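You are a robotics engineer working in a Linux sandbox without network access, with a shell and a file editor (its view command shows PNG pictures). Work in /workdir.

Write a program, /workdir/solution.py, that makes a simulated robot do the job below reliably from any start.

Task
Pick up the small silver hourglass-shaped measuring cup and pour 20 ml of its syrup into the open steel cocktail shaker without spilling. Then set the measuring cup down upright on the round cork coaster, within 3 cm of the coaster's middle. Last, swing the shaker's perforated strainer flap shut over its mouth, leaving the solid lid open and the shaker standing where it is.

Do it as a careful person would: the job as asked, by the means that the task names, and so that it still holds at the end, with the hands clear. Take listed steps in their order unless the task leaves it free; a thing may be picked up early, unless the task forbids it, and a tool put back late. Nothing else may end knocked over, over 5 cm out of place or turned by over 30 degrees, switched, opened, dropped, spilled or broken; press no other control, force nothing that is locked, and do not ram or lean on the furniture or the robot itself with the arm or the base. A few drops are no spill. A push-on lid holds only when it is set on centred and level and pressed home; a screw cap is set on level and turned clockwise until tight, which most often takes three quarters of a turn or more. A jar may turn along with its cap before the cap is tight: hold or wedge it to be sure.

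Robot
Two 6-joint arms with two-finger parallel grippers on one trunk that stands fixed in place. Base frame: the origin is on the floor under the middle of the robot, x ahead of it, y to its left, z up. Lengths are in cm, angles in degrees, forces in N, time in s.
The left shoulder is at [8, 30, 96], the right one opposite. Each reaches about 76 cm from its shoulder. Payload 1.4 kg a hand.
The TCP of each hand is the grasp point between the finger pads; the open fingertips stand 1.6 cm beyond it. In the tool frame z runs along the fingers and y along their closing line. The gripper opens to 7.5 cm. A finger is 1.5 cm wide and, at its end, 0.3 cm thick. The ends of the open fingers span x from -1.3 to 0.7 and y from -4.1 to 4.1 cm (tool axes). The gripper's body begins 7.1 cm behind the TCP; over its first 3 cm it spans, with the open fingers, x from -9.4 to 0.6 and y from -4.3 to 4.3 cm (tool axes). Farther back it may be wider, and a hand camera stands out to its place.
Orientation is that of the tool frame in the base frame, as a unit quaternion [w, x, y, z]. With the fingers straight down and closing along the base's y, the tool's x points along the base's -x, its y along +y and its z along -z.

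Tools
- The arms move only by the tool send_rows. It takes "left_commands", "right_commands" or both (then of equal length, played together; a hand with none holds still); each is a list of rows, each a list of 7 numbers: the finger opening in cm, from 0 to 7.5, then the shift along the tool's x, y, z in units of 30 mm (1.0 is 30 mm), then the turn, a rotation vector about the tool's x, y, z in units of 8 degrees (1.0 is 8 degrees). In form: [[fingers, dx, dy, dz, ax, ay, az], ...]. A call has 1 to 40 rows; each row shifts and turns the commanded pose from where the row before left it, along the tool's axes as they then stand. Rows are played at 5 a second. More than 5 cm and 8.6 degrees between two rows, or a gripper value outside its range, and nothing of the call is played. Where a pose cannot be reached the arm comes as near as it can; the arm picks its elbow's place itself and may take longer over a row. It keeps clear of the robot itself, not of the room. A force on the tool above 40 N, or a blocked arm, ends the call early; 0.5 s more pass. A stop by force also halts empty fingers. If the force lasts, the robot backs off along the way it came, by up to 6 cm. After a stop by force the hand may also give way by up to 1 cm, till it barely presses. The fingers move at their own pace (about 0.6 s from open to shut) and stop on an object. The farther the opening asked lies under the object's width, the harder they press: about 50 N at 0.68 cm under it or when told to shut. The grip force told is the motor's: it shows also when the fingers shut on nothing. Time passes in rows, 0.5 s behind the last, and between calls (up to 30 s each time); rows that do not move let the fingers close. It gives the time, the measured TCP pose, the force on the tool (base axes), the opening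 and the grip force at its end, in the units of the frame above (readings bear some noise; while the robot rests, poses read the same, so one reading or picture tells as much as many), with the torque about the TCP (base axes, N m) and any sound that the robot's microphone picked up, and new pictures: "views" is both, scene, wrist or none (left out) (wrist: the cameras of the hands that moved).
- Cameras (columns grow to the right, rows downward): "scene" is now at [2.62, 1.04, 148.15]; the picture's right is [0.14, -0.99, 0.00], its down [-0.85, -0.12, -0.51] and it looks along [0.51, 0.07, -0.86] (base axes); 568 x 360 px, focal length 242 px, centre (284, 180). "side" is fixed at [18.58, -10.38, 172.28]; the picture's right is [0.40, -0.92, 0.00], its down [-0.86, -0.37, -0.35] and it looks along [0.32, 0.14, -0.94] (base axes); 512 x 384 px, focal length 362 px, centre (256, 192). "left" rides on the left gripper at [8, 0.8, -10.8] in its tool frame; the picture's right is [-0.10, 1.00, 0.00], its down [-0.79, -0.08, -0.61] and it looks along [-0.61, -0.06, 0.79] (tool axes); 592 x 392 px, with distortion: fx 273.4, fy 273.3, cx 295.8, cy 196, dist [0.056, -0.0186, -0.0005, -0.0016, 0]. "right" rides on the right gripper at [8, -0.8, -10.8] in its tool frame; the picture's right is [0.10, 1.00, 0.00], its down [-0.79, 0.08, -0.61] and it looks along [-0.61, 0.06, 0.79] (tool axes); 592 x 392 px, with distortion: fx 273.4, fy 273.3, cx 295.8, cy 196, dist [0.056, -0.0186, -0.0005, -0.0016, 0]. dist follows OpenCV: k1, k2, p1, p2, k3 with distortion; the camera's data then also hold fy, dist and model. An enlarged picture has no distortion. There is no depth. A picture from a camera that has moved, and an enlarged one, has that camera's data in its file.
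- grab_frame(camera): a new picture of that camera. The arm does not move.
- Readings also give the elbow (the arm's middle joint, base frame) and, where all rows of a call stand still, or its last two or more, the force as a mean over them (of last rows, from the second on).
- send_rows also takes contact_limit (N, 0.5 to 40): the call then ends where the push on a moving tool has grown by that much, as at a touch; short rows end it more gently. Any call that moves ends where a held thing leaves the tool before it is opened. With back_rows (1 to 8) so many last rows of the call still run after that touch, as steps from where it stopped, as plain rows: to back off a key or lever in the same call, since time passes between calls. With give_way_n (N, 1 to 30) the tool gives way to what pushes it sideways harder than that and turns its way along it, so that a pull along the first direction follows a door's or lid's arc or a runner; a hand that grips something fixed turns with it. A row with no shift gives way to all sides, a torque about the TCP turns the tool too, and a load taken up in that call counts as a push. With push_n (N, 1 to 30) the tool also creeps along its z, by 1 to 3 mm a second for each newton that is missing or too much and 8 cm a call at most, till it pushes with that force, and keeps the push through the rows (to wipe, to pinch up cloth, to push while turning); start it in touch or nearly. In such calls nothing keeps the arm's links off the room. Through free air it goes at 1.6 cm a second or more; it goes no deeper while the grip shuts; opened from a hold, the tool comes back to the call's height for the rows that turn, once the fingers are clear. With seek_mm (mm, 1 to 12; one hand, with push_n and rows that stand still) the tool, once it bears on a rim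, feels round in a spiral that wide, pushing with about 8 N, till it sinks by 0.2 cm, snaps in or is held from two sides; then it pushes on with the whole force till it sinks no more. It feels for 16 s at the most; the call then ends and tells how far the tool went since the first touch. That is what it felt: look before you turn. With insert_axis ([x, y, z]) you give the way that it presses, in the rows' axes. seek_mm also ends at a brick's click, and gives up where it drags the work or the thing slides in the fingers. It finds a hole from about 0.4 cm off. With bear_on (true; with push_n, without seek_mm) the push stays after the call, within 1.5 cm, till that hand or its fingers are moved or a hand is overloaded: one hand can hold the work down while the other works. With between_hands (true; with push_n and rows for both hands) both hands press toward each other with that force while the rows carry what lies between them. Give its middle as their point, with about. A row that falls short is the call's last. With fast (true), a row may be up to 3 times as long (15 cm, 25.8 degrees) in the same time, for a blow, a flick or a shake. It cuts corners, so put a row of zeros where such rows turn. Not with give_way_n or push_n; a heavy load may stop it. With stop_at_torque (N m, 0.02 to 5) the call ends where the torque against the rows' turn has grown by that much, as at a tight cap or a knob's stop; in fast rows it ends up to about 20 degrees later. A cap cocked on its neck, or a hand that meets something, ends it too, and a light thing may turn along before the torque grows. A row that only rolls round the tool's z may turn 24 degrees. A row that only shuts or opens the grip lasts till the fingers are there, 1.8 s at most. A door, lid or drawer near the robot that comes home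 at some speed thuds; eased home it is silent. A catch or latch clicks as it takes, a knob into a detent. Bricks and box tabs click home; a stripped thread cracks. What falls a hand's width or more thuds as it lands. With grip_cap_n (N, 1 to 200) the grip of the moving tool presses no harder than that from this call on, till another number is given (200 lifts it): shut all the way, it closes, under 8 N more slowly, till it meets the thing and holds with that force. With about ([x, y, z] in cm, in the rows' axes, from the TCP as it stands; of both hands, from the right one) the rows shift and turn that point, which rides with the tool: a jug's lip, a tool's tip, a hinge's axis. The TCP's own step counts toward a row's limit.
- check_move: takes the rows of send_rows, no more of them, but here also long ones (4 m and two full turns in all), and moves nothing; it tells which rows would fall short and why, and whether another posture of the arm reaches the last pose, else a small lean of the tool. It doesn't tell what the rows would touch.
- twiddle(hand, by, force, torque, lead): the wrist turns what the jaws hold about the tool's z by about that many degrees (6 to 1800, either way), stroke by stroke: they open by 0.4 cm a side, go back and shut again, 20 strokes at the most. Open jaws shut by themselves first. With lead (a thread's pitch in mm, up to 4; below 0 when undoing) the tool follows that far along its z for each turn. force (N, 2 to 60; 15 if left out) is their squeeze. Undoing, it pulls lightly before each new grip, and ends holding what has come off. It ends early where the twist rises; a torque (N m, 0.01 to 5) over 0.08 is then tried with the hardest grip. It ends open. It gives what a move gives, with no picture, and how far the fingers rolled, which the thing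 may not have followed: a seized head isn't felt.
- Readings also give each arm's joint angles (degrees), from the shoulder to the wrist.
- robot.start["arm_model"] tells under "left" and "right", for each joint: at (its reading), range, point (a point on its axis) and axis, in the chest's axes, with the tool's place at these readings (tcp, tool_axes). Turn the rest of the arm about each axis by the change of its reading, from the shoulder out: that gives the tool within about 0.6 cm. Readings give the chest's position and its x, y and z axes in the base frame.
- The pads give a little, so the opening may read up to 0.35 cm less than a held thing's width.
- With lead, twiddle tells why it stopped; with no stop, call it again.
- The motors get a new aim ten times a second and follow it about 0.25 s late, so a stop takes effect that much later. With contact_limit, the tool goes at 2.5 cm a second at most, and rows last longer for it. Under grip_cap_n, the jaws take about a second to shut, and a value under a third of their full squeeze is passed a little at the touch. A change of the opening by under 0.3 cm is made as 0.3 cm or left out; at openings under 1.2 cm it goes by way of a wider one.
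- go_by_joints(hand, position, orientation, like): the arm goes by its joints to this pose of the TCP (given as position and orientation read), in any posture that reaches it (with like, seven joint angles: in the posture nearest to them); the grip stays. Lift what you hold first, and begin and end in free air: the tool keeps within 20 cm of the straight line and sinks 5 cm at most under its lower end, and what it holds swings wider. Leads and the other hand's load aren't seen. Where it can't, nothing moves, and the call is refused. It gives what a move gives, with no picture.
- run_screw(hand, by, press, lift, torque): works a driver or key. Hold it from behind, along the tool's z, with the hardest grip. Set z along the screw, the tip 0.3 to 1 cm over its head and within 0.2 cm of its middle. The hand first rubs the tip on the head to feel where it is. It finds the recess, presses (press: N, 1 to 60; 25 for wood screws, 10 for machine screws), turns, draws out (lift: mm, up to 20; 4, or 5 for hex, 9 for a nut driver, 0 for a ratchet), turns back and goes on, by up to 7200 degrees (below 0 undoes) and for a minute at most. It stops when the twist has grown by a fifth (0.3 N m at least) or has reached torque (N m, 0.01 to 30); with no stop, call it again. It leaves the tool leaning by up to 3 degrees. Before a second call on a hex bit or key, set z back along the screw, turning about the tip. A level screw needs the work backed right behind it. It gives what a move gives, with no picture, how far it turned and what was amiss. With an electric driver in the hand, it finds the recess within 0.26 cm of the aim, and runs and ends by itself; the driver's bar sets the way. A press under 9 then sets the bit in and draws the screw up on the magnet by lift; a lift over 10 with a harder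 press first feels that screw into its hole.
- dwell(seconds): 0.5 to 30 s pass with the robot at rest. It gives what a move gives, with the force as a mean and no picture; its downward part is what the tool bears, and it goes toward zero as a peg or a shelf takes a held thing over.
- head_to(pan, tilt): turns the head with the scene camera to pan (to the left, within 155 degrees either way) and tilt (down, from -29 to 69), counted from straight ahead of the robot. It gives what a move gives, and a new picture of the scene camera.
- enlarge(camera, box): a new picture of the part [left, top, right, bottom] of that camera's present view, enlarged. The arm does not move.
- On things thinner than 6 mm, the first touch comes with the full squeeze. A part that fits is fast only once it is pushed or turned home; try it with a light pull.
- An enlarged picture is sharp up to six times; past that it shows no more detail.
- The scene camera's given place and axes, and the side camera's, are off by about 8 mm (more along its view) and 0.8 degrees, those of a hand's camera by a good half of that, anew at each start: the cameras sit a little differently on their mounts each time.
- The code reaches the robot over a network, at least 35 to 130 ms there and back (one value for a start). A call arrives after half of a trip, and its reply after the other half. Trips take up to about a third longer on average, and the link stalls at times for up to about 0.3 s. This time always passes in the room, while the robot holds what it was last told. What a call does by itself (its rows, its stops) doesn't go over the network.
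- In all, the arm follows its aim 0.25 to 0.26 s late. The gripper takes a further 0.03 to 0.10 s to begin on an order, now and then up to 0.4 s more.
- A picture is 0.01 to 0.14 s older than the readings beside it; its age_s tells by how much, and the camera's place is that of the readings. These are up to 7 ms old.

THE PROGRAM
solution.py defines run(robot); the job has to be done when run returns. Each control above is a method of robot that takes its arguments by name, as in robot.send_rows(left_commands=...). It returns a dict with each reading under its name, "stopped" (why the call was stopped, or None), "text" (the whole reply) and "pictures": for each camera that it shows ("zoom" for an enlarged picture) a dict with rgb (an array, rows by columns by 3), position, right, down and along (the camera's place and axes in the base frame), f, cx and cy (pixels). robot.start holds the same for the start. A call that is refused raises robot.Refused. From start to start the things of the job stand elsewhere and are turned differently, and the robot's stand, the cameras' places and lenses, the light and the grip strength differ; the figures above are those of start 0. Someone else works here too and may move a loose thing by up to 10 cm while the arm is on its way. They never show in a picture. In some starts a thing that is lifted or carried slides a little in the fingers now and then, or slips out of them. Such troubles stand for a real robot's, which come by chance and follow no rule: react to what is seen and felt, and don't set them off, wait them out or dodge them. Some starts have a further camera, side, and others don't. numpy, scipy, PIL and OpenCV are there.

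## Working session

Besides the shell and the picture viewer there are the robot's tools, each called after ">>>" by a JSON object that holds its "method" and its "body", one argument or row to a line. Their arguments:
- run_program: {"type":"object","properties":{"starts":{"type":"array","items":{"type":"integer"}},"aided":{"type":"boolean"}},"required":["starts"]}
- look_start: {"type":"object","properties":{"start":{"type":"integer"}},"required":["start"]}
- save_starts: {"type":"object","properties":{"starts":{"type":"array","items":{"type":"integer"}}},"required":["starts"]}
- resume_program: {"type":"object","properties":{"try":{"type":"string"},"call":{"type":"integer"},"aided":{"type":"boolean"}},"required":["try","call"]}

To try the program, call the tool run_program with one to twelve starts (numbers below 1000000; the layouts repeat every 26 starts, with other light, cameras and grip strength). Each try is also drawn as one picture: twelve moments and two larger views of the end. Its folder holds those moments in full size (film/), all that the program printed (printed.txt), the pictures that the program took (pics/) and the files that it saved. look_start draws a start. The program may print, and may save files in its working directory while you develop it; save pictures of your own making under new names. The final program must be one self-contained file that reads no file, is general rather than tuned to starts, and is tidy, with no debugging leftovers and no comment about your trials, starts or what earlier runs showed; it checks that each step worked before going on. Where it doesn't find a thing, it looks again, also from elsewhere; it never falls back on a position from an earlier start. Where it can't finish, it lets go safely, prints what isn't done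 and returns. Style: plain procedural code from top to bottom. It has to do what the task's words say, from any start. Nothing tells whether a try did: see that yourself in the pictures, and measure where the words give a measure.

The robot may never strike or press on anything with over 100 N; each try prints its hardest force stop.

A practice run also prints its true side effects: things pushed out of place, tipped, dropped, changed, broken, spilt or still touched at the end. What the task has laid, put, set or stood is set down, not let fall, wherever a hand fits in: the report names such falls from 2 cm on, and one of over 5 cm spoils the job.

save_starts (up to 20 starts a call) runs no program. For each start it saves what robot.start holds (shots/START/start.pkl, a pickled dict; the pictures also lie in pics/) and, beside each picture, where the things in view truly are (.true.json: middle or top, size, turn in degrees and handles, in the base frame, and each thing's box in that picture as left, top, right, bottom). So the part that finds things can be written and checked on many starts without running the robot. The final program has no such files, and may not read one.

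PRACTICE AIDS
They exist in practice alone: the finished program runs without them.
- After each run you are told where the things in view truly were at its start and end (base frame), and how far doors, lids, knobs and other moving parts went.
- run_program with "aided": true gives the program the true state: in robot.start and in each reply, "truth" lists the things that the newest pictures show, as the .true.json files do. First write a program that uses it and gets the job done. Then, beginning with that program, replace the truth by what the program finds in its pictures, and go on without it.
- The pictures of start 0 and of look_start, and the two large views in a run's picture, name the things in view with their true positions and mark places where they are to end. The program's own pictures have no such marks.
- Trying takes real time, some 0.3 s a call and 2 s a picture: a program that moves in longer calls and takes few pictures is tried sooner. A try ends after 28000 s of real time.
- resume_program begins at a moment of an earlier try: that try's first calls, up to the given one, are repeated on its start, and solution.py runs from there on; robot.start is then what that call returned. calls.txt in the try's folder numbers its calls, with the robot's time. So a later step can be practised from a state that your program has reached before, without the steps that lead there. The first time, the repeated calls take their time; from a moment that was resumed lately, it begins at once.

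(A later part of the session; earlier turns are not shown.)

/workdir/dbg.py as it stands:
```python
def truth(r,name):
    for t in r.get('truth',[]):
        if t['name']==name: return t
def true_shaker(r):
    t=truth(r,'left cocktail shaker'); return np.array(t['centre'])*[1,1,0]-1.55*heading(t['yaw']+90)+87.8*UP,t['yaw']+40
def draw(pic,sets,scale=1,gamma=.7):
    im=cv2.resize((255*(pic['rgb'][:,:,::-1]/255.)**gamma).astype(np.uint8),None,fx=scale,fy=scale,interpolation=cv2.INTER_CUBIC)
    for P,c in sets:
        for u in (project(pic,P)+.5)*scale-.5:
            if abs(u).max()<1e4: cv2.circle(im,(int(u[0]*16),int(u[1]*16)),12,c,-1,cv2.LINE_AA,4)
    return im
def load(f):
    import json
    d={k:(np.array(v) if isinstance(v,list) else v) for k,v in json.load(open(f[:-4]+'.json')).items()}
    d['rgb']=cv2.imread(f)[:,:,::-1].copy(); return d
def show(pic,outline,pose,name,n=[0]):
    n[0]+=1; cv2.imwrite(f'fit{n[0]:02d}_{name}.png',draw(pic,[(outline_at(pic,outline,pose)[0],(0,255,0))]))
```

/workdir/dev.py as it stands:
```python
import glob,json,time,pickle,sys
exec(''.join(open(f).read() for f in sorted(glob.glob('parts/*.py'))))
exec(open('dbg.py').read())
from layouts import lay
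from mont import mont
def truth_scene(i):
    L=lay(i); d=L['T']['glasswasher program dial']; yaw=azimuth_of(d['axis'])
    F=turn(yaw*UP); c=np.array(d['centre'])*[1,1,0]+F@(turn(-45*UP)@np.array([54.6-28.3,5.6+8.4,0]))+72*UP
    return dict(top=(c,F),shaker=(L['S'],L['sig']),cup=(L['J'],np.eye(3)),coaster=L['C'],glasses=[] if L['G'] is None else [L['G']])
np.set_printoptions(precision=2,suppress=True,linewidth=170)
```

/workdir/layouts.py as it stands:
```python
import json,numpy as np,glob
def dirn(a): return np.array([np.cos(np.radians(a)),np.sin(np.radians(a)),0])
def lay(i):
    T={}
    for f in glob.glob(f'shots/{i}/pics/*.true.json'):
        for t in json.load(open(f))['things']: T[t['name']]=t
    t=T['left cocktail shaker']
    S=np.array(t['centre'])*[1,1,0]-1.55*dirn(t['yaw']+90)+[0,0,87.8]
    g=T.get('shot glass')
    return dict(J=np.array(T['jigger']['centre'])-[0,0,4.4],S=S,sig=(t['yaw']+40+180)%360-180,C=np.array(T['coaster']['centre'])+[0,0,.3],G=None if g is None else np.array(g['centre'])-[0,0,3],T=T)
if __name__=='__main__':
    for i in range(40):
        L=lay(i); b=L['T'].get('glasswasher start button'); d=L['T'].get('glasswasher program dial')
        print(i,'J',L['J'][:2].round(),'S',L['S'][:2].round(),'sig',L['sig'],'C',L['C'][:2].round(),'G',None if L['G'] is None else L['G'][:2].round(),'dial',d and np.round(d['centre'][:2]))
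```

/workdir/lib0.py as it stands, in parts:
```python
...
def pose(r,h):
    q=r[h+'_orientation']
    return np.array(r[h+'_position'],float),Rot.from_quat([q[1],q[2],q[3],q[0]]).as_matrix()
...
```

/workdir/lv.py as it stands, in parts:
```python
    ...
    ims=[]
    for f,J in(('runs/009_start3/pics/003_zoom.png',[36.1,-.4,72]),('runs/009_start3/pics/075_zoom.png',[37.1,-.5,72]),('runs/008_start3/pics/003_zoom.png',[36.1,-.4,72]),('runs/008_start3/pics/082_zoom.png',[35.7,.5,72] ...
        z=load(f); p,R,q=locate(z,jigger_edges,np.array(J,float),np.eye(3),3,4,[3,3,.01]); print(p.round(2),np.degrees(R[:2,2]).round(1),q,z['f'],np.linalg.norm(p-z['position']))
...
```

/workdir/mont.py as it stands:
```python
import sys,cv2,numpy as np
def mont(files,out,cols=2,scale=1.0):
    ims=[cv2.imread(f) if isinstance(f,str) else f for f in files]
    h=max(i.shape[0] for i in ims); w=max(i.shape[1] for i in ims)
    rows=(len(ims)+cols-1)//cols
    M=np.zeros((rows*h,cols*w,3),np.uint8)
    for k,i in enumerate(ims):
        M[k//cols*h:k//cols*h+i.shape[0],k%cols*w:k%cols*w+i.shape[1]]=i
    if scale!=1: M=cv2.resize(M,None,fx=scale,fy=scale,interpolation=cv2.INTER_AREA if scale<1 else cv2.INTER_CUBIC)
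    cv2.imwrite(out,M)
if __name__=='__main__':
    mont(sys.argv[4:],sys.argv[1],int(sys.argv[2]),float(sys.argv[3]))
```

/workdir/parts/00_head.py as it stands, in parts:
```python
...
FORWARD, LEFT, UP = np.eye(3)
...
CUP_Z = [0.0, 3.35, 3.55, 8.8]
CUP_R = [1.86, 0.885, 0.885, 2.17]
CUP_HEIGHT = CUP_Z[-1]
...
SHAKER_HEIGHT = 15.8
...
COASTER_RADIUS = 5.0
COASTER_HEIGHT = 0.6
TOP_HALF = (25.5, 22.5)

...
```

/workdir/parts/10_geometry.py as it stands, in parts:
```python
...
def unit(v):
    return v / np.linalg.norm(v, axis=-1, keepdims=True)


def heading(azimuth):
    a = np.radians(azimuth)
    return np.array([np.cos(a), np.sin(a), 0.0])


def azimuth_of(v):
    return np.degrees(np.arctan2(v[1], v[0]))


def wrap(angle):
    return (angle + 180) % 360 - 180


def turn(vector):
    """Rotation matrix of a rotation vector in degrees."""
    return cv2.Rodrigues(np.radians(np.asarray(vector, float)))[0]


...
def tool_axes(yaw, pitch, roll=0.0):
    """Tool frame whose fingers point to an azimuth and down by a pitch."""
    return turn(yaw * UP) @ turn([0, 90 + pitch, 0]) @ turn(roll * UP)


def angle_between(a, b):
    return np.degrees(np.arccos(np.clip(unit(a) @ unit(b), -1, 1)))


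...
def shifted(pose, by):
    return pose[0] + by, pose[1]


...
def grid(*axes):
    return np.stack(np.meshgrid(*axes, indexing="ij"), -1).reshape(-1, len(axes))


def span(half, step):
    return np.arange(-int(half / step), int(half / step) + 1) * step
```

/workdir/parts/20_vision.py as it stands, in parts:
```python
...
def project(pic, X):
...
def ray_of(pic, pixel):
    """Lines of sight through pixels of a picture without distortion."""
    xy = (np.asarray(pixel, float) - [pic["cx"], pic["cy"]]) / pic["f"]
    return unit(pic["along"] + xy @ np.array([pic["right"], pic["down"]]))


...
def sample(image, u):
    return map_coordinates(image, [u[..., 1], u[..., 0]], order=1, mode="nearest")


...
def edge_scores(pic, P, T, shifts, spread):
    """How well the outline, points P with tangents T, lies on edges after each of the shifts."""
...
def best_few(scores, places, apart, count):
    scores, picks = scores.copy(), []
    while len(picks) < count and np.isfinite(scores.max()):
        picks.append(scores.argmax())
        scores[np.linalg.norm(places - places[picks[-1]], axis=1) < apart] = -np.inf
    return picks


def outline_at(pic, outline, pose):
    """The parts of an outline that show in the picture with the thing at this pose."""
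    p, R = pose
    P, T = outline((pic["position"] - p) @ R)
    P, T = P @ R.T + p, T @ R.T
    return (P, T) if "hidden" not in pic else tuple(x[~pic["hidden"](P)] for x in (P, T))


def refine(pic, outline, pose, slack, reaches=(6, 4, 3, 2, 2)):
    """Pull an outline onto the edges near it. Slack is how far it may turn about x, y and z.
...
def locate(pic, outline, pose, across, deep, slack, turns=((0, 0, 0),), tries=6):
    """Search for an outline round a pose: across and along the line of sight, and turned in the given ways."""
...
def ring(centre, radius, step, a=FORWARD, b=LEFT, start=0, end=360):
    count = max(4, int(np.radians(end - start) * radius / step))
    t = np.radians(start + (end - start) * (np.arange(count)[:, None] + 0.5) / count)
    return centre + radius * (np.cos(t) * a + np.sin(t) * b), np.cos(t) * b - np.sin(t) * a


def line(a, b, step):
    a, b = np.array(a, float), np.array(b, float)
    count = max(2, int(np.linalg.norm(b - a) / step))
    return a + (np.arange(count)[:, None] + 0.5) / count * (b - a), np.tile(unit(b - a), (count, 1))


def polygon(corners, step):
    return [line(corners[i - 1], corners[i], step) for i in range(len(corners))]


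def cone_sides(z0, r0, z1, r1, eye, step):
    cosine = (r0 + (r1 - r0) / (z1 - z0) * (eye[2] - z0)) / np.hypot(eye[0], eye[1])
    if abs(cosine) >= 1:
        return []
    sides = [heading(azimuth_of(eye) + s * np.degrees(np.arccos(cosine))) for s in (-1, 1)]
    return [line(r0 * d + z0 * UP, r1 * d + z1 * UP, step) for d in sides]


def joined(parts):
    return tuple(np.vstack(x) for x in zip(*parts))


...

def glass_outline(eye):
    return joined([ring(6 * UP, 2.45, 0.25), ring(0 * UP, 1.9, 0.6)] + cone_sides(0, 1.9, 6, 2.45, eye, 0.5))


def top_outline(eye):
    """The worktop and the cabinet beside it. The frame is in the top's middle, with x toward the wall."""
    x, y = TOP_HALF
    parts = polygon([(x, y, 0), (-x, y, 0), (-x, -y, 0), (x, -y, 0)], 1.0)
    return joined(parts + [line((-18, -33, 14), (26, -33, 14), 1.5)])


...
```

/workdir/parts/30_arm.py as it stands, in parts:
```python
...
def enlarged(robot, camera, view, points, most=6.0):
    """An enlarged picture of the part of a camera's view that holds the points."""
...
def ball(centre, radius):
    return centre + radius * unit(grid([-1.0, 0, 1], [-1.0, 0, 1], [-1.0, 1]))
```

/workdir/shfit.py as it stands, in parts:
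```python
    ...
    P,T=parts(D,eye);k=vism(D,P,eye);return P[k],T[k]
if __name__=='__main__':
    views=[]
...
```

```bash
cd /workdir; python3 - <<'EOF'
s=open('parts/20_vision.py').read()
s=s.replace('''def glass_outline(eye):''','''def tin_outline(eye):
    """What shows of the shaker whichever way it is turned."""
    return joined([ring(0.05 * UP, 3.36, 0.4), ring(-SHAKER_HEIGHT * UP, 3.3, 0.4, start=azimuth_of(eye) - 90, end=azimuth_of(eye) + 90)]
                  + cone_sides(-15, 3.35, -0.3, 3.35, eye, 0.6))


def coaster_outline(eye):
    return ring(0 * UP, COASTER_RADIUS, 0.25)


def glass_outline(eye):''')
open('parts/20_vision.py','w').write(s)
EOF
cat > t11.py <<'EOF'
from dev import *
ims=[]
for i in (2,6,9,10,12,13,16,17,18,20,24,25):
    sc=truth_scene(i); d=f'runs/011_start{i}/pics/'
    pic=load(d+'004_zoom.png')
    t=time.time(); c,q=locate(pic,coaster_outline,(sc['coaster']+[1,1,2],np.eye(3)),4,8,[.01]*3)
    pj=load(d+'005_zoom.png'); j,qj=locate(pj,cup_outline,sc['cup'],4,4,[.01]*3)
    ps=load(d+'006_zoom.png'); s,qs=locate(ps,shaker_outline,(sc['shaker'][0],turn(sc['shaker'][1]*UP)),4,4,[.01,.01,5])
    print(i,'C',c[0]-sc['coaster'],round(q,2),'J',j[0]-sc['cup'][0],round(qj,2),'S',s[0]-sc['shaker'][0],round(qs,2),round(wrap(azimuth_of(s[1][:,0])-sc['shaker'][1]),1),round(time.time()-t,1))
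    if i in(2,9,12):
        ims.append(draw(pic,[(outline_at(pic,coaster_outline,c)[0],(0,255,0))]))
        pg=load(d+'007_zoom.png'); g,qg=locate(pg,glass_outline,(sc['glasses'][0]+c[0]-sc['coaster'],np.eye(3)),2,1,[.01]*3); print(g[0]-sc['glasses'][0],qg)
        ims.append(draw(pg,[(outline_at(pg,glass_outline,g)[0],(0,255,0))]))
        pt=load(d+'003_zoom.png'); g,qg=locate(pt,top_outline,sc['top'],4,3,[.01,.01,3]); print(g[0]-sc['top'][0],qg)
        ims.append(draw(pt,[(outline_at(pt,top_outline,g)[0],(0,255,0))]))
mont(ims,'v/m.png',3,1)
EOF
python3 t11.py
```

```text
2 C [-0.99 -0.28  0.54] 0.81 J [-1.47 -0.2   1.81] 0.72 S [-0.39 -0.27  0.12] 0.62 0.2 0.7
[-0.89 -0.16  0.45] 0.6175183075927986
[-2.16 -1.14  1.52] 0.6427956634088026
6 C [ 0.61 -0.28  0.16] 0.76 J [ 1.08 -0.19  0.02] 0.61 S [ 1.6  -0.59 -0.55] 0.68 -1.3 0.6
9 C [ 0.15 -0.98  1.88] 0.85 J [ 0.86 -1.05  0.23] 0.68 S [ 0.55 -0.6   1.08] 0.58 1.3 0.6
[-0.02 -0.91  1.33] 0.6333328071492854
[-0.92 -1.97  3.  ] 0.771424497671602
10 C [-0.49 -0.32  1.7 ] 0.94 J [ 0.18 -0.31  0.7 ] 0.73 S [ 0.62 -0.36  0.53] 0.58 -0.9 0.5
12 C [ 0.76  0.13 -0.79] 0.97 J [ 0.13  0.23 -0.08] 0.74 S [-0.2   0.43  0.04] 0.71 -0.5 0.6
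[ 0.47  0.61 -0.85] 0.694200737015909
[-0.91 -0.65  1.16] 0.6964442464227142
13 C [-1.6   0.15 -1.38] 0.88 J [-1.84  0.03 -0.85] 0.75 S [-1.33  0.14 -2.2 ] 0.66 -0.5 0.7
16 C [ 1.63 -2.27 -0.89] 0.92 J [ 1.16 -1.74 -0.33] 0.7 S [ 2.4  -2.33 -1.  ] 0.69 -0.7 0.7
17 C [0.87 0.61 0.86] 0.92 J [0.89 0.57 0.99] 0.74 S [0.73 0.58 1.15] 0.53 -0.9 0.7
18 C [0.34 0.72 1.98] 0.87 J [ 1.    0.51 -0.05] 0.69 S [1.04 0.61 0.76] 0.66 -0.7 0.7
20 C [-0.72  0.89  1.38] 0.86 J [0.06 0.8  0.51] 0.73 S [ 1.76  0.95 -0.73] 0.56 -1.9 0.7
24 C [-0.71  0.43 -0.23] 0.99 J [-0.89  0.27 -0.1 ] 0.78 S [-0.55  0.67 -0.12] 0.69 -1.1 0.7
25 C [ 0.78  1.64 -0.23] 0.89 J [0.39 1.38 0.2 ] 0.64 S [ 1.3   1.79 -0.79] 0.6 0.2 0.7
```

View /workdir/v/m.png

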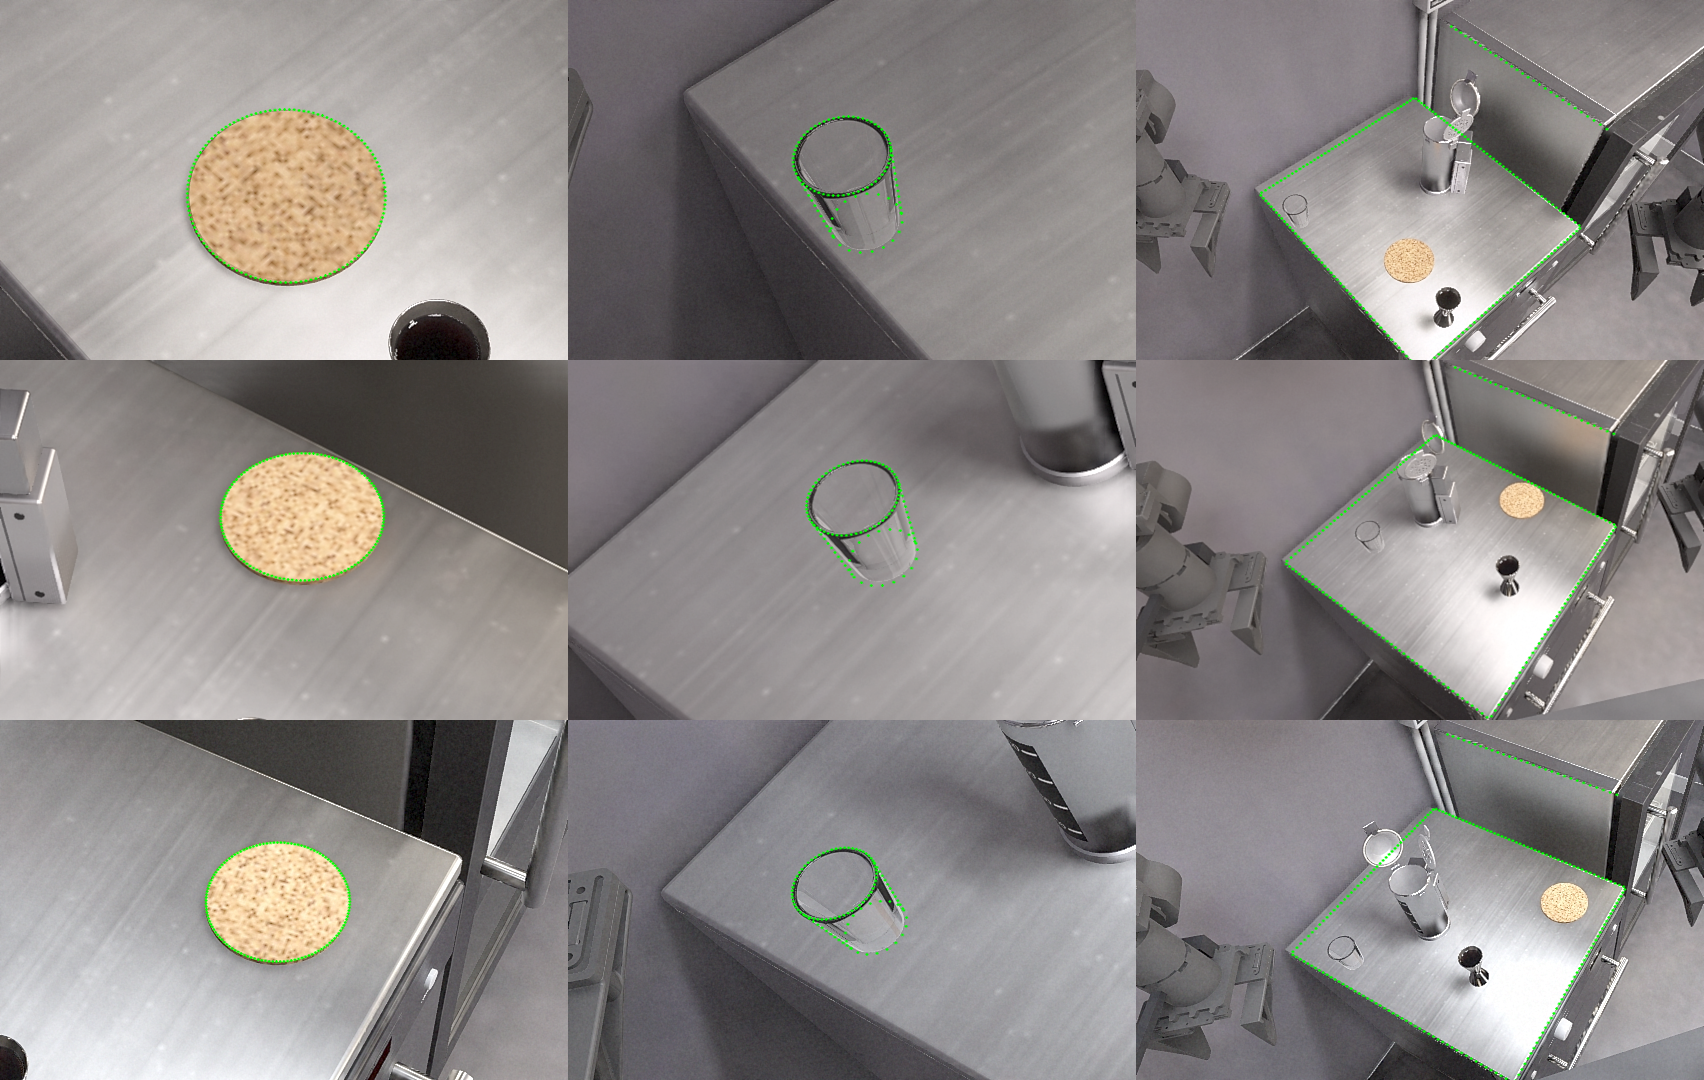

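```bash
cd /workdir; cat > t12.py <<'EOF'
import dev
from dev import *
data=[]
for i in (2,6,9,10,12,13,16,17,18,20,24,25):
    sc=truth_scene(i); d=f'runs/011_start{i}/pics/'
    pj=load(d+'005_zoom.png'); j,qj=locate(pj,cup_outline,sc['cup'],4,4,[.01]*3)
    ps=load(d+'006_zoom.png'); s,qs=locate(ps,shaker_outline,(sc['shaker'][0],turn(sc['shaker'][1]*UP)),4,4,[.01,.01,5])
    data.append((load(d+'003_zoom.png'),sc,(j[0]-sc['cup'][0]+s[0]-sc['shaker'][0])/2))
for hx in (25.5,26,26.5,27):
  for hy in (22.5,23,23.5):
    o=lambda eye: joined(polygon([(hx, hy, 0), (-hx, hy, 0), (-hx, -hy, 0), (hx, -hy, 0)], 1.0))
    R=[]
    for pt,sc,off in data:
        g,q=locate(pt,o,shifted(sc['top'],off),3,2,[.7,.7,3]); R.append([*((g[0]-sc['top'][0]-off)@sc['top'][1]),q])
    print(hx,hy,np.mean(R,0),np.std(R,0))
EOF
python3 t12.py
```

```text
25.5 22.5 [-0.83  0.13  1.11  0.69] [1.14 0.3  0.53 0.03]
25.5 23 [-1.14 -0.48 -0.34  0.71] [1.08 0.21 0.56 0.04]
25.5 23.5 [-1.07 -1.01 -1.35  0.7 ] [1.38 0.36 1.   0.05]
26 22.5 [-0.53  0.17  1.3   0.75] [0.78 0.33 0.54 0.06]
26 23 [-0.76 -0.53 -0.07  0.72] [0.84 0.3  0.85 0.03]
26 23.5 [-0.86 -1.11 -0.85  0.7 ] [0.3  0.34 1.34 0.05]
26.5 22.5 [-0.62  0.19  1.35  0.86] [0.29 0.31 0.54 0.04]
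26.5 23 [-0.04 -0.41 -0.    0.76] [0.71 0.24 0.66 0.05]
26.5 23.5 [-0.38 -0.92 -0.72  0.71] [0.33 0.55 1.1  0.04]
27 22.5 [-0.27  0.04  0.73  0.84] [0.6  0.29 0.66 0.06]
27 23 [ 0.06 -0.4  -0.03  0.87] [0.27 0.21 0.49 0.04]
27 23.5 [-0.14 -0.86 -0.97  0.72] [0.74 0.59 1.1  0.06]
```

```bash
cd /workdir; sed -i 's/TOP_HALF = (25.5, 22.5)/TOP_HALF = (27.0, 23.0)/' parts/00_head.py
python3 - <<'EOF'
s=open('parts/20_vision.py').read()
s=s.replace("ring(0 * UP, 1.9, 0.6)] + cone_sides(0, 1.9, 6, 2.45, eye, 0.5))","ring(0 * UP, 1.75, 0.6)] + cone_sides(0, 1.75, 6, 2.45, eye, 0.5))")
s=s.replace("line((-18, -33, 14), (26, -33, 14), 1.5)","line((-18, -32.6, 14), (26, -32.6, 14), 1.5)")
open('parts/20_vision.py','w').write(s)
EOF
cat > parts/50_survey.py <<'EOF'
# ---------------------------------------------------------------- finding the things with the head camera


def turn_head(robot, direction):
    tilt = np.clip(angle_between(direction, UP) - 90, -25, 68)
    return dict(robot.head_to(pan=float(azimuth_of(direction)), tilt=float(tilt))["pictures"]["scene"])


def cork_patches(pic):
    """Where a coaster would lie, for each patch of cork colour; the largest first."""
    rgb = cv2.GaussianBlur(pic["rgb"].astype(np.float32), (0, 0), 1.2) + 20
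    yellow = (np.minimum(rgb[..., 0], rgb[..., 1]) - rgb[..., 2]) / rgb.sum(2)
    count, labels, stats, _ = cv2.connectedComponentsWithStats(np.uint8(yellow - np.median(yellow) > 0.052))
    places = []
    for k in np.argsort(-stats[1:, 4])[:3] + 1:
        rays = ray_of(pic, np.argwhere(labels == k)[:, ::-1])
        if len(rays) > 60:
            half_angle = 2 * np.sqrt(np.linalg.eigvalsh(np.cov(rays.T))[-1])
            places.append(pic["position"] + unit(rays.mean(0)) * COASTER_RADIUS / half_angle)
    return places


def fit_top(pic, coaster):
    """The pose of the worktop on which the coaster lies, and the quality of the fit."""
    level, guesses = coaster - COASTER_HEIGHT * UP, []
    places = grid(span(TOP_HALF[0] - 2, 1.5), span(TOP_HALF[1] - 2, 1.5), [0.0])
    for yaw in azimuth_of(coaster) + span(100, 4):
        R = turn(yaw * UP)
        P, T = outline_at(pic, top_outline, (level, R))
        scores = edge_scores(pic, P[::2], T[::2], places @ R.T, 3.5)
        guesses.append((scores.max(), (level + R @ places[scores.argmax()], R)))
    guesses.sort(key=lambda guess: -guess[0])
    return max((locate(pic, top_outline, pose, 3, 5, [0.01, 0.01, 3]) for _, pose in guesses[:4]), key=lambda fit: fit[1])


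def find_top(robot):
    """Look round for the coaster, and for the worktop under it."""
    pan, tilt = robot.start["head pan, tilt"]
    for by_pan, by_tilt in ((0, 0), (30, 0), (-30, 0), (0, -20), (60, -10), (-60, -10)):
        view = turn_head(robot, tool_axes(pan + by_pan, tilt + by_tilt)[:, 2])
        for place in cork_patches(view):
            close = enlarged(robot, "scene", view, ball(place, 8))
            (coaster, _), quality = locate(close, coaster_outline, (place, np.eye(3)), 3, 16, [0.01] * 3)
            if quality > 0.5:
                top, quality = fit_top(view, coaster)
                if quality > 0.45:
                    return top
    return None


def likely_places(pic, outline, top, height, count):
    """Where on the worktop an upright thing may stand, the likeliest first."""
    places, scores = [], []
    shifts = grid(span(4.6, 0.45), span(4.6, 0.45), [0.0]) @ top[1].T
    for tile in grid(np.arange(-22.5, 23, 9), np.arange(-18, 19, 9), [height]):
        middle = top[0] + top[1] @ tile
        places.append(middle + shifts)
        scores.append(edge_scores(pic, *outline_at(pic, outline, (middle, np.eye(3))), shifts, 1.5))
    places, scores = np.vstack(places), np.concatenate(scores)
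    return places[best_few(scores, places, 3, count)]


def at_height(pic, point, height):
    """The point at this height that lies on the same line of sight."""
    ray = point - pic["position"]
    return pic["position"] + ray * (height - pic["position"][2]) / ray[2]


def settle(pic, outline, pose, height):
    """Move a fitted thing along the line of sight till its origin is at this height."""
    ray = outline_at(pic, outline, pose)[0].mean(0) - pic["position"]
    return shifted(pose, ray * (height - pose[0][2]) / ray[2])


def shaker_in(pic, mouth):
    """Fit the shaker, turned any way, round a place."""
    turns = [a * UP for a in range(0, 360, 12)]
    fits = []
    for w in turns:
        P, T = outline_at(pic, shaker_outline, (mouth, turn(w)))
        shifts = grid(span(1.6, 0.2), span(1.6, 0.2), [0.0])
        scores = edge_scores(pic, P, T, shifts, 2.0)
        fits.append((scores.max(), (mouth + shifts[scores.argmax()], turn(w))))
    fits.sort(key=lambda fit: -fit[0])
    return max((refine(pic, shaker_outline, pose, [0.01, 0.01, 8]) for _, pose in fits[:3]), key=lambda fit: fit[1])
EOF
cat > t13.py <<'EOF'
from dev import *
for i in list(range(40)):
    sc=truth_scene(i); pic=load(f'shots/{i}/pics/000_scene.png')
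    P=cork_patches(pic); t=time.time()
    (c,_),q=locate(pic,coaster_outline,(P[0],np.eye(3)),3,16,[.01]*3)
    top,qt=fit_top(pic,c)
    print(i,len(P),P[0]-sc['coaster'],c-sc['coaster'],round(q,2),top[0]-sc['top'][0],round(azimuth_of((sc['top'][1].T@top[1])[:,0]),1),round(qt,2),round(time.time()-t,1))
EOF
python3 t13.py
```

```text
0 1 [-2.67 -0.11  2.11] [-2.23 -0.38  1.82] 0.84 [ 0.28 -0.93 -1.34] -0.4 0.74 0.8
1 1 [-0.29  1.15  1.19] [-0.42  1.44  1.29] 0.8 [ 1.13  0.81 -0.24] -0.2 0.77 0.9
2 1 [ 0.07  0.12 -2.08] [-0.3   0.09 -1.81] 0.59 [-0.6  -0.28  0.05] -0.1 0.72 0.8
3 1 [-3.44  1.23  2.91] [-2.93  1.01  2.48] 0.93 [-0.43  0.27 -1.16] 0.4 0.7 0.9
4 1 [0.51 1.07 3.53] [0.99 1.03 3.19] 0.93 [2.16 0.7  2.76] 0.2 0.65 0.9
5 1 [-2.1   2.43  3.51] [-2.13  2.74  3.43] 0.78 [0.74 1.81 0.12] -0.4 0.72 0.9
6 2 [ 1.04  0.18 -1.13] [ 0.94  0.05 -0.85] 0.57 [ 0.92 -0.4   0.08] -0.6 0.79 0.8
7 1 [-0.41  1.55  2.01] [-0.07  1.39  1.9 ] 0.97 [1.13 0.92 0.88] -0.1 0.8 0.8
8 1 [-1.41  0.57  0.75] [-1.02  0.56  0.26] 0.81 [ 0.95 -0.11 -2.23] 0.3 0.76 0.8
9 1 [-2.79  0.09  6.58] [-2.39 -0.09  6.16] 0.87 [ 1.1  -0.88  1.94] 0.4 0.75 1.2
10 1 [ 1.75 -0.   -3.44] [ 1.34  0.01 -3.02] 0.79 [ 0.46 -0.54  1.02] -0.9 0.72 1.2
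11 1 [-2.66  0.47  2.39] [-2.29  0.54  2.  ] 0.76 [ 0.45  0.16 -0.8 ] -1.0 0.72 1.3
12 1 [-1.87  0.9   3.61] [-1.51  1.03  3.22] 0.77 [ 0.96  0.06 -0.54] 0.5 0.69 1.0
13 1 [ 0.42 -0.02 -4.89] [ 0.04  0.11 -4.55] 0.79 [ 0.02  0.04 -3.71] -0.3 0.63 0.8
14 1 [0.44 0.23 1.58] [0.69 0.35 1.61] 0.63 [1.7  0.08 0.67] -0.2 0.74 0.9
15 1 [-0.37 -0.19  3.53] [ 0.21 -0.23  3.16] 0.97 [ 1.99 -0.65  1.32] -0.2 0.73 0.8
16 1 [-1.61 -1.96  3.31] [-1.61 -1.78  3.2 ] 0.74 [ 1.83 -2.01 -0.26] -1.0 0.68 0.8
17 1 [0.18 0.84 1.89] [0.66 0.71 1.57] 0.9 [1.17 0.48 1.41] 0.0 0.7 0.8
18 1 [0.72 0.39 0.91] [0.86 0.89 1.13] 0.82 [0.91 0.76 1.33] 0.1 0.76 0.8
19 1 [-1.43  2.33  2.6 ] [-0.91  2.13  2.1 ] 0.94 [ 1.25  1.46 -0.9 ] 0.4 0.72 0.8
20 1 [-0.14  0.9   0.52] [-0.39  1.11  0.99] 0.77 [0.49 0.7  0.29] 0.0 0.73 0.8
21 1 [-1.86  1.02  2.65] [-1.35  0.77  2.15] 0.97 [ 0.16  0.12 -0.48] 0.7 0.78 0.8
22 1 [-0.93 -0.06  1.73] [-0.31 -0.25  1.12] 0.96 [ 0.53 -0.54  0.07] 0.2 0.72 0.7
23 1 [-0.32  1.53  1.24] [0.01 1.48 0.96] 0.84 [0.95 1.15 0.16] -0.0 0.71 0.7
24 1 [-5.57  1.9   6.69] [-5.39  2.45  6.55] 0.59 [-0.22  0.42  0.15] 0.3 0.78 0.8
25 1 [-2.42  2.38  2.98] [-1.98  2.68  2.65] 0.75 [ 0.94  1.81 -0.83] 0.4 0.7 0.8
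26 2 [-3.1   0.88  2.59] [-2.68  0.61  2.26] 0.84 [ 0.49 -0.12 -1.67] -0.3 0.72 0.8
27 1 [-1.1   0.22  0.7 ] [-1.21  0.5   0.82] 0.81 [ 0.73 -0.14 -1.56] 0.1 0.7 0.6
28 1 [ 0.32  1.04 -2.2 ] [-0.01  1.25 -2.23] 0.6 [-0.09  0.9  -0.93] 0.3 0.72 0.6
29 1 [-1.58  1.51  3.11] [-1.3   1.24  2.97] 0.94 [ 1.3   0.76 -0.48] 0.5 0.73 0.7
30 1 [-0.48  0.22  1.16] [0.05 0.14 0.72] 0.94 [ 1.46 -0.18 -0.06] -1.6 0.73 0.8
31 1 [-0.73  0.61  1.74] [-0.23  0.67  1.27] 0.92 [ 1.36  0.09 -1.25] 0.4 0.72 0.8
32 2 [ 1.01 -0.16 -3.09] [ 1.02 -0.42 -2.92] 0.69 [ 1.01 -0.49 -2.54] 0.1 0.86 0.7
33 1 [-0.37  1.08  2.14] [0.22 0.94 1.52] 0.98 [1.55 0.45 0.04] 0.0 0.78 0.6
34 1 [-2.49  0.73  2.03] [-2.12  0.83  1.7 ] 0.82 [ 0.23 -0.09 -1.78] 0.1 0.74 0.8
35 1 [-2.96  1.82  2.71] [-2.55  1.75  2.51] 0.99 [ 0.19  1.01 -0.78] -0.1 0.76 0.8
36 1 [ 2.58  1.21 -5.35] [ 2.14  1.23 -5.04] 0.71 [ 1.13  1.4  -1.88] 1.4 0.77 0.8
37 1 [-2.45  0.96  5.43] [-1.98  1.02  4.95] 0.98 [1.14 0.39 1.25] 0.8 0.76 0.7
38 1 [0.13 0.6  0.13] [ 0.63  0.36 -0.27] 0.96 [ 1.53  0.18 -1.09] -0.4 0.71 0.7
39 1 [ 1.64 -0.01 -2.64] [ 1.2   0.19 -2.31] 0.69 [ 0.66 -0.1   0.01] 0.0 0.7 0.7
```

```bash
cd /workdir; cat > t14.py <<'EOF'
from dev import *
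ims=[]
for i in (2,6,9,10,12,13,16,17,18,20,24,25):
    sc=truth_scene(i); d=f'runs/011_start{i}/pics/'
    pj=load(d+'005_zoom.png'); j,qj=locate(pj,cup_outline,sc['cup'],4,4,[.01]*3)
    c=project(pj,j[0]+8.3*UP).astype(int); h=int(pj['f']*2.9/np.linalg.norm(j[0]+8*UP-pj['position']))
    im=draw(pj,[],1,.5)[c[1]-h:c[1]+h,c[0]-h:c[0]+h]
    ims.append(cv2.resize(im,(280,280),interpolation=cv2.INTER_CUBIC))
mont(ims,'v/m.png',6,1)
EOF
python3 t14.py
```

```text
(no output)
```

View /workdir/v/m.png

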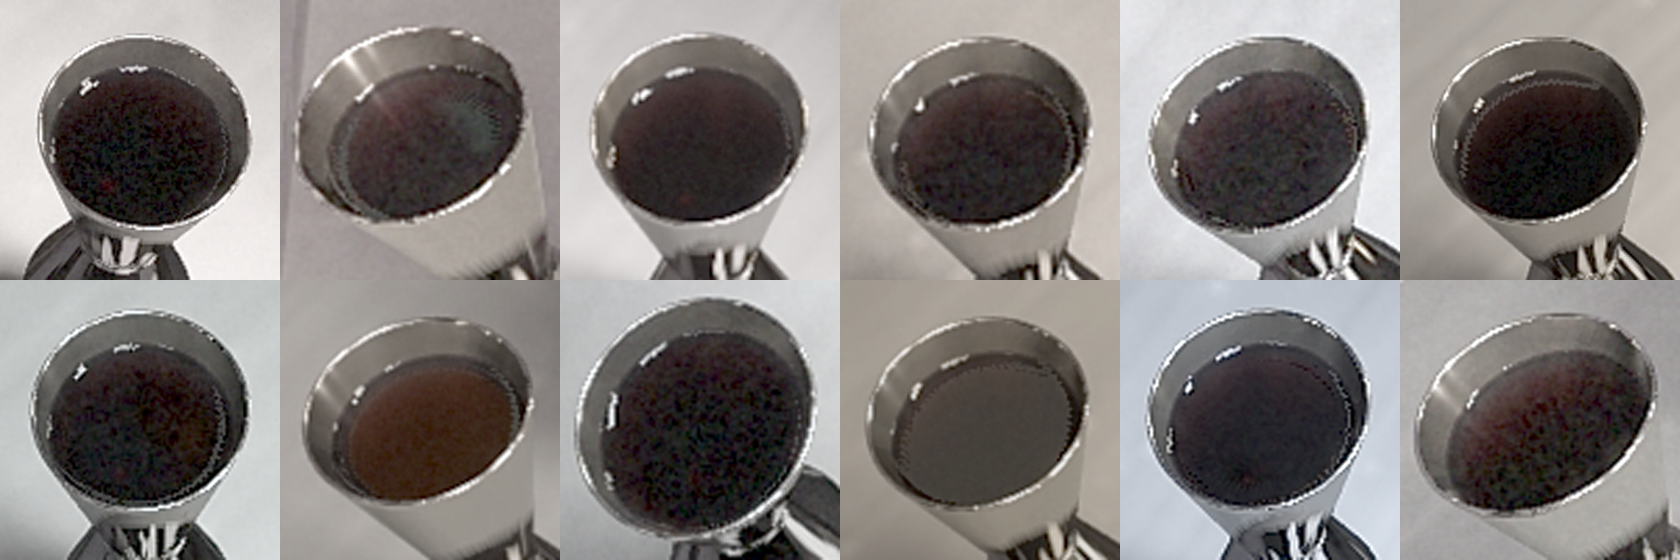

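```bash
cd /workdir; ls runs/004_start0/pics runs/004_start1/pics| grep zoom.png | tr '\n' ' '; cat > t15.py <<'EOF'
from dev import *
def rim_outline(eye): return ring(CUP_HEIGHT*UP,CUP_R[-1],.06)
def prof(pic,pose,half=50,wall=.06):
    eye=(pic['position']-pose[0])@pose[1]
    zs=np.arange(9.1,4,-.02); d=np.array([heading(azimuth_of(-eye)+a) for a in span(half,2)])
    r=CUP_R[-1]+(zs-8.8)*(CUP_R[3]-CUP_R[2])/(CUP_Z[3]-CUP_Z[2])-wall
    P=(r[:,None,None]*d+zs[:,None,None]*UP)@pose[1].T+pose[0]
    return zs,sample(np.log(pic['rgb'].mean(2)+10),project(pic,P))
if __name__=='__main__':
  ims=[]
  for i in (2,6,9,10,12,13,16,17,18,20,24,25):
    sc=truth_scene(i); d=f'runs/011_start{i}/pics/'
    pj=load(d+'005_zoom.png'); j,qj=locate(pj,cup_outline,sc['cup'],4,4,[.01]*3)
    j2,q2=refine(pj,rim_outline,j,[.01]*3,(2,2,1.5))
    out=[]
    for p in (j,j2):
        zs,I=prof(pj,p); g=np.median(I[:-6]-I[6:],1); z=zs[3:-3]; g[z>8.5]=0; k=g.argmax(); w=np.maximum(g[k-6:k+7]-g[k]/2,0); out+=[(z[k-6:k+7]*w).sum()/w.sum(),g[k]]
    print(i,np.array(out),j2[0]-j[0],round(q2,2))
    zs,I=prof(pj,j2,90); ims.append(cv2.resize(np.dstack([np.uint8(np.clip((I[:130]-2.5)*85,0,255))]*3),(270,390)))
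  mont(ims,'v/m.png',6,1)
EOF
python3 t15.py
```

```text
002_zoom.png 003_zoom.png 004_zoom.png 002_zoom.png 003_zoom.png 004_zoom.png 2 [7.82 0.48 7.85 0.49] [ 0.2  -0.01 -0.43] 0.65
6 [8.01 0.55 8.   0.53] [ 0.14  0.08 -0.2 ] 0.65
9 [7.95 0.45 7.94 0.44] [-0.02 -0.01  0.03] 0.69
10 [7.83 0.52 7.82 0.51] [ 0.21  0.06 -0.31] 0.84
12 [7.83 0.52 7.81 0.5 ] [ 0.2   0.05 -0.34] 0.75
13 [7.86 0.54 7.86 0.51] [ 0.07  0.04 -0.13] 0.64
16 [7.94 0.49 7.97 0.49] [ 0.02  0.01 -0.09] 0.77
17 [7.86 0.58 7.86 0.58] [ 0.12  0.04 -0.15] 0.87
18 [7.84 0.59 7.84 0.59] [ 0.17  0.05 -0.41] 0.87
20 [7.85 0.55 7.84 0.53] [ 0.24  0.09 -0.38] 0.92
24 [7.98 0.55 7.98 0.55] [-0.05  0.    0.09] 0.68
25 [7.85 0.63 7.86 0.61] [ 0.31  0.14 -0.43] 0.73
```

View /workdir/v/m.png

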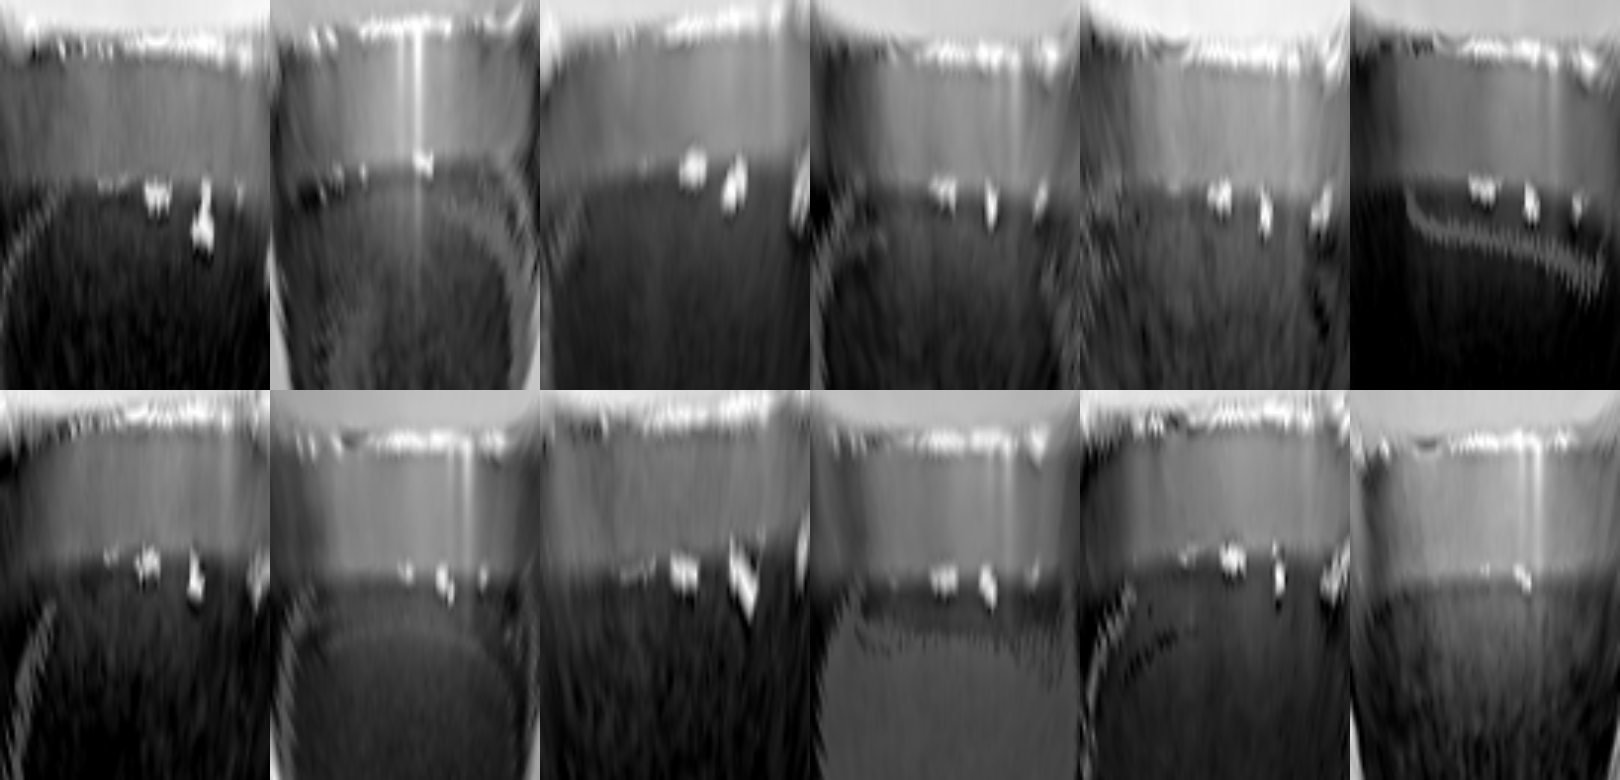

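```bash
cd /workdir; cat > t16.py <<'EOF'
from t15 import *
def level(pic,pose):
    zs,I=prof(pic,pose,56)
    # ridge of the rim
    B=cv2.GaussianBlur(I,(0,0),1.5)
    ridge=B[5:-5]-(B[:-10]+B[10:])/2; zr=zs[5:-5]
    step=B[:-6]-B[6:]; z=zs[3:-3]
    n=I.shape[1]; x=np.linspace(-1,1,n); best=(-9,)
    for a in span(4,1):
      for b in span(4,1):
        off=np.rint(a*x+b*x*x).astype(int)
        R=np.mean([np.roll(ridge[:,c],-off[c]) for c in range(n)],0); R[zr<8.45]=0
        S=np.median([np.roll(step[:,c],-off[c]) for c in range(n)],0); S[z>8.35]=0; S[-8:]=0
        if R.max()+S.max()>best[0]: best=(R.max()+S.max(),R,S,a,b)
    _,R,S,a,b=best
    def peak(g,z):
        k=g.argmax(); lo=max(k-6,0); w=np.maximum(g[lo:k+7]-g[k]/2,0); return (z[lo:k+7]*w).sum()/w.sum()
    return peak(R,zr),peak(S,z),peak(R,zr)-peak(S,z),R.max(),S.max(),a,b
if __name__=='__main__':
  fs=[(i,f'runs/011_start{i}/pics/005_zoom.png',None) for i in (2,6,9,10,12,13,16,17,18,20,24,25)]+[(i,f'runs/004_start{i}/pics/002_zoom.png',None) for i in (0,1,5,7,8,11)]
  fs+=[(3,f,np.array(J,float)) for f,J in(('runs/009_start3/pics/003_zoom.png',[36.1,-.4,72]),('runs/009_start3/pics/075_zoom.png',[37.1,-.5,72]),('runs/008_start3/pics/003_zoom.png',[36.1,-.4,72]),('runs/008_start3/pics/082_zoom.png',[35.7,.5,72]),('runs/008_start3/pics/002_zoom.png',[36.1,-.4,72]),('runs/008_start3/pics/081_zoom.png',[35.7,.5,72]))]
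  for i,f,J in fs:
    sc=truth_scene(i); pj=load(f); j,qj=locate(pj,cup_outline,sc['cup'] if J is None else (J,np.eye(3)),4,4,[.01]*3 if pj['position'][2]>140 else [3,3,.01])
    print(i,f[-12:],round(qj,2),np.array(level(pj,j)),round(angle_between(pj['position']-j[0]-8.8*UP,UP)),round(pj['f']/np.linalg.norm(pj['position']-j[0]-8.8*UP)))
EOF
python3 t16.py
```

```text
2 005_zoom.png 0.72 [ 8.84  7.79  1.05  0.35  0.46  3.   -3.  ] 25 24
6 005_zoom.png 0.61 [ 8.93  8.    0.93  0.33  0.51 -3.    1.  ] 38 16
9 005_zoom.png 0.68 [ 8.94  7.92  1.02  0.28  0.4   1.   -3.  ] 30 20
10 005_zoom.png 0.73 [ 8.78  7.81  0.97  0.27  0.49  4.   -3.  ] 33 16
12 005_zoom.png 0.74 [ 8.78  7.78  1.    0.25  0.47  4.   -4.  ] 30 17
13 005_zoom.png 0.75 [ 8.8   7.43  1.37  0.35  0.51  4.   -2.  ] 30 22
16 005_zoom.png 0.7 [ 8.91  7.9   1.02  0.36  0.46  1.   -3.  ] 27 19
17 005_zoom.png 0.74 [ 8.77  7.87  0.9   0.31  0.53 -1.    3.  ] 38 20
18 005_zoom.png 0.69 [ 8.94  7.82  1.12  0.33  0.46  0.   -3.  ] 21 18
20 005_zoom.png 0.73 [ 8.78  7.8   0.99  0.3   0.51  4.   -3.  ] 33 20
24 005_zoom.png 0.78 [ 8.95  7.94  1.01  0.33  0.5   2.   -4.  ] 28 18
25 005_zoom.png 0.64 [ 8.76  7.84  0.93  0.32  0.54  4.   -2.  ] 38 18
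0 002_zoom.png 0.0 [ 8.84  7.33  1.51  0.    0.    0.   -3.  ] 27 14
1 002_zoom.png 0.0 [ 8.48  4.3   4.18  0.    0.01 -3.    4.  ] 29 12
5 002_zoom.png 0.61 [ 8.92  7.9   1.02  0.31  0.48  0.   -3.  ] 25 14
7 002_zoom.png 0.02 [ 8.5  nan  nan  0.   0.  -4.  -3. ] 25 14
8 002_zoom.png 0.0 [ 8.89  4.61  4.28  0.    0.    4.   -2.  ] 27 15
11 002_zoom.png 0.0 [ 8.94   nan   nan  0.    0.   -4.   -3.  ] 34 16
3 003_zoom.png 0.73 [ 8.9   7.63  1.26  0.61  1.46 -2.    1.  ] 37 32
3 075_zoom.png 0.74 [8.97 5.89 3.08 0.42 1.3  2.   4.  ] 30 33
3 003_zoom.png 0.76 [8.87 7.88 1.   0.25 0.45 4.   0.  ] 12 28
3 082_zoom.png 0.73 [ 8.86  5.44  3.42  0.29  0.61  2.   -3.  ] 13 28
3 002_zoom.png 0.64 [ 8.95  7.91  1.04  0.27  0.37  1.   -1.  ] 25 21
3 081_zoom.png 0.71 [ 8.93  5.59  3.34  0.26  0.76  0.   -3.  ] 24 21/workdir/t16.py:17: RuntimeWarning: invalid value encountered in scalar divide
  k=g.argmax(); lo=max(k-6,0); w=np.maximum(g[lo:k+7]-g[k]/2,0); return (z[lo:k+7]*w).sum()/w.sum()
```

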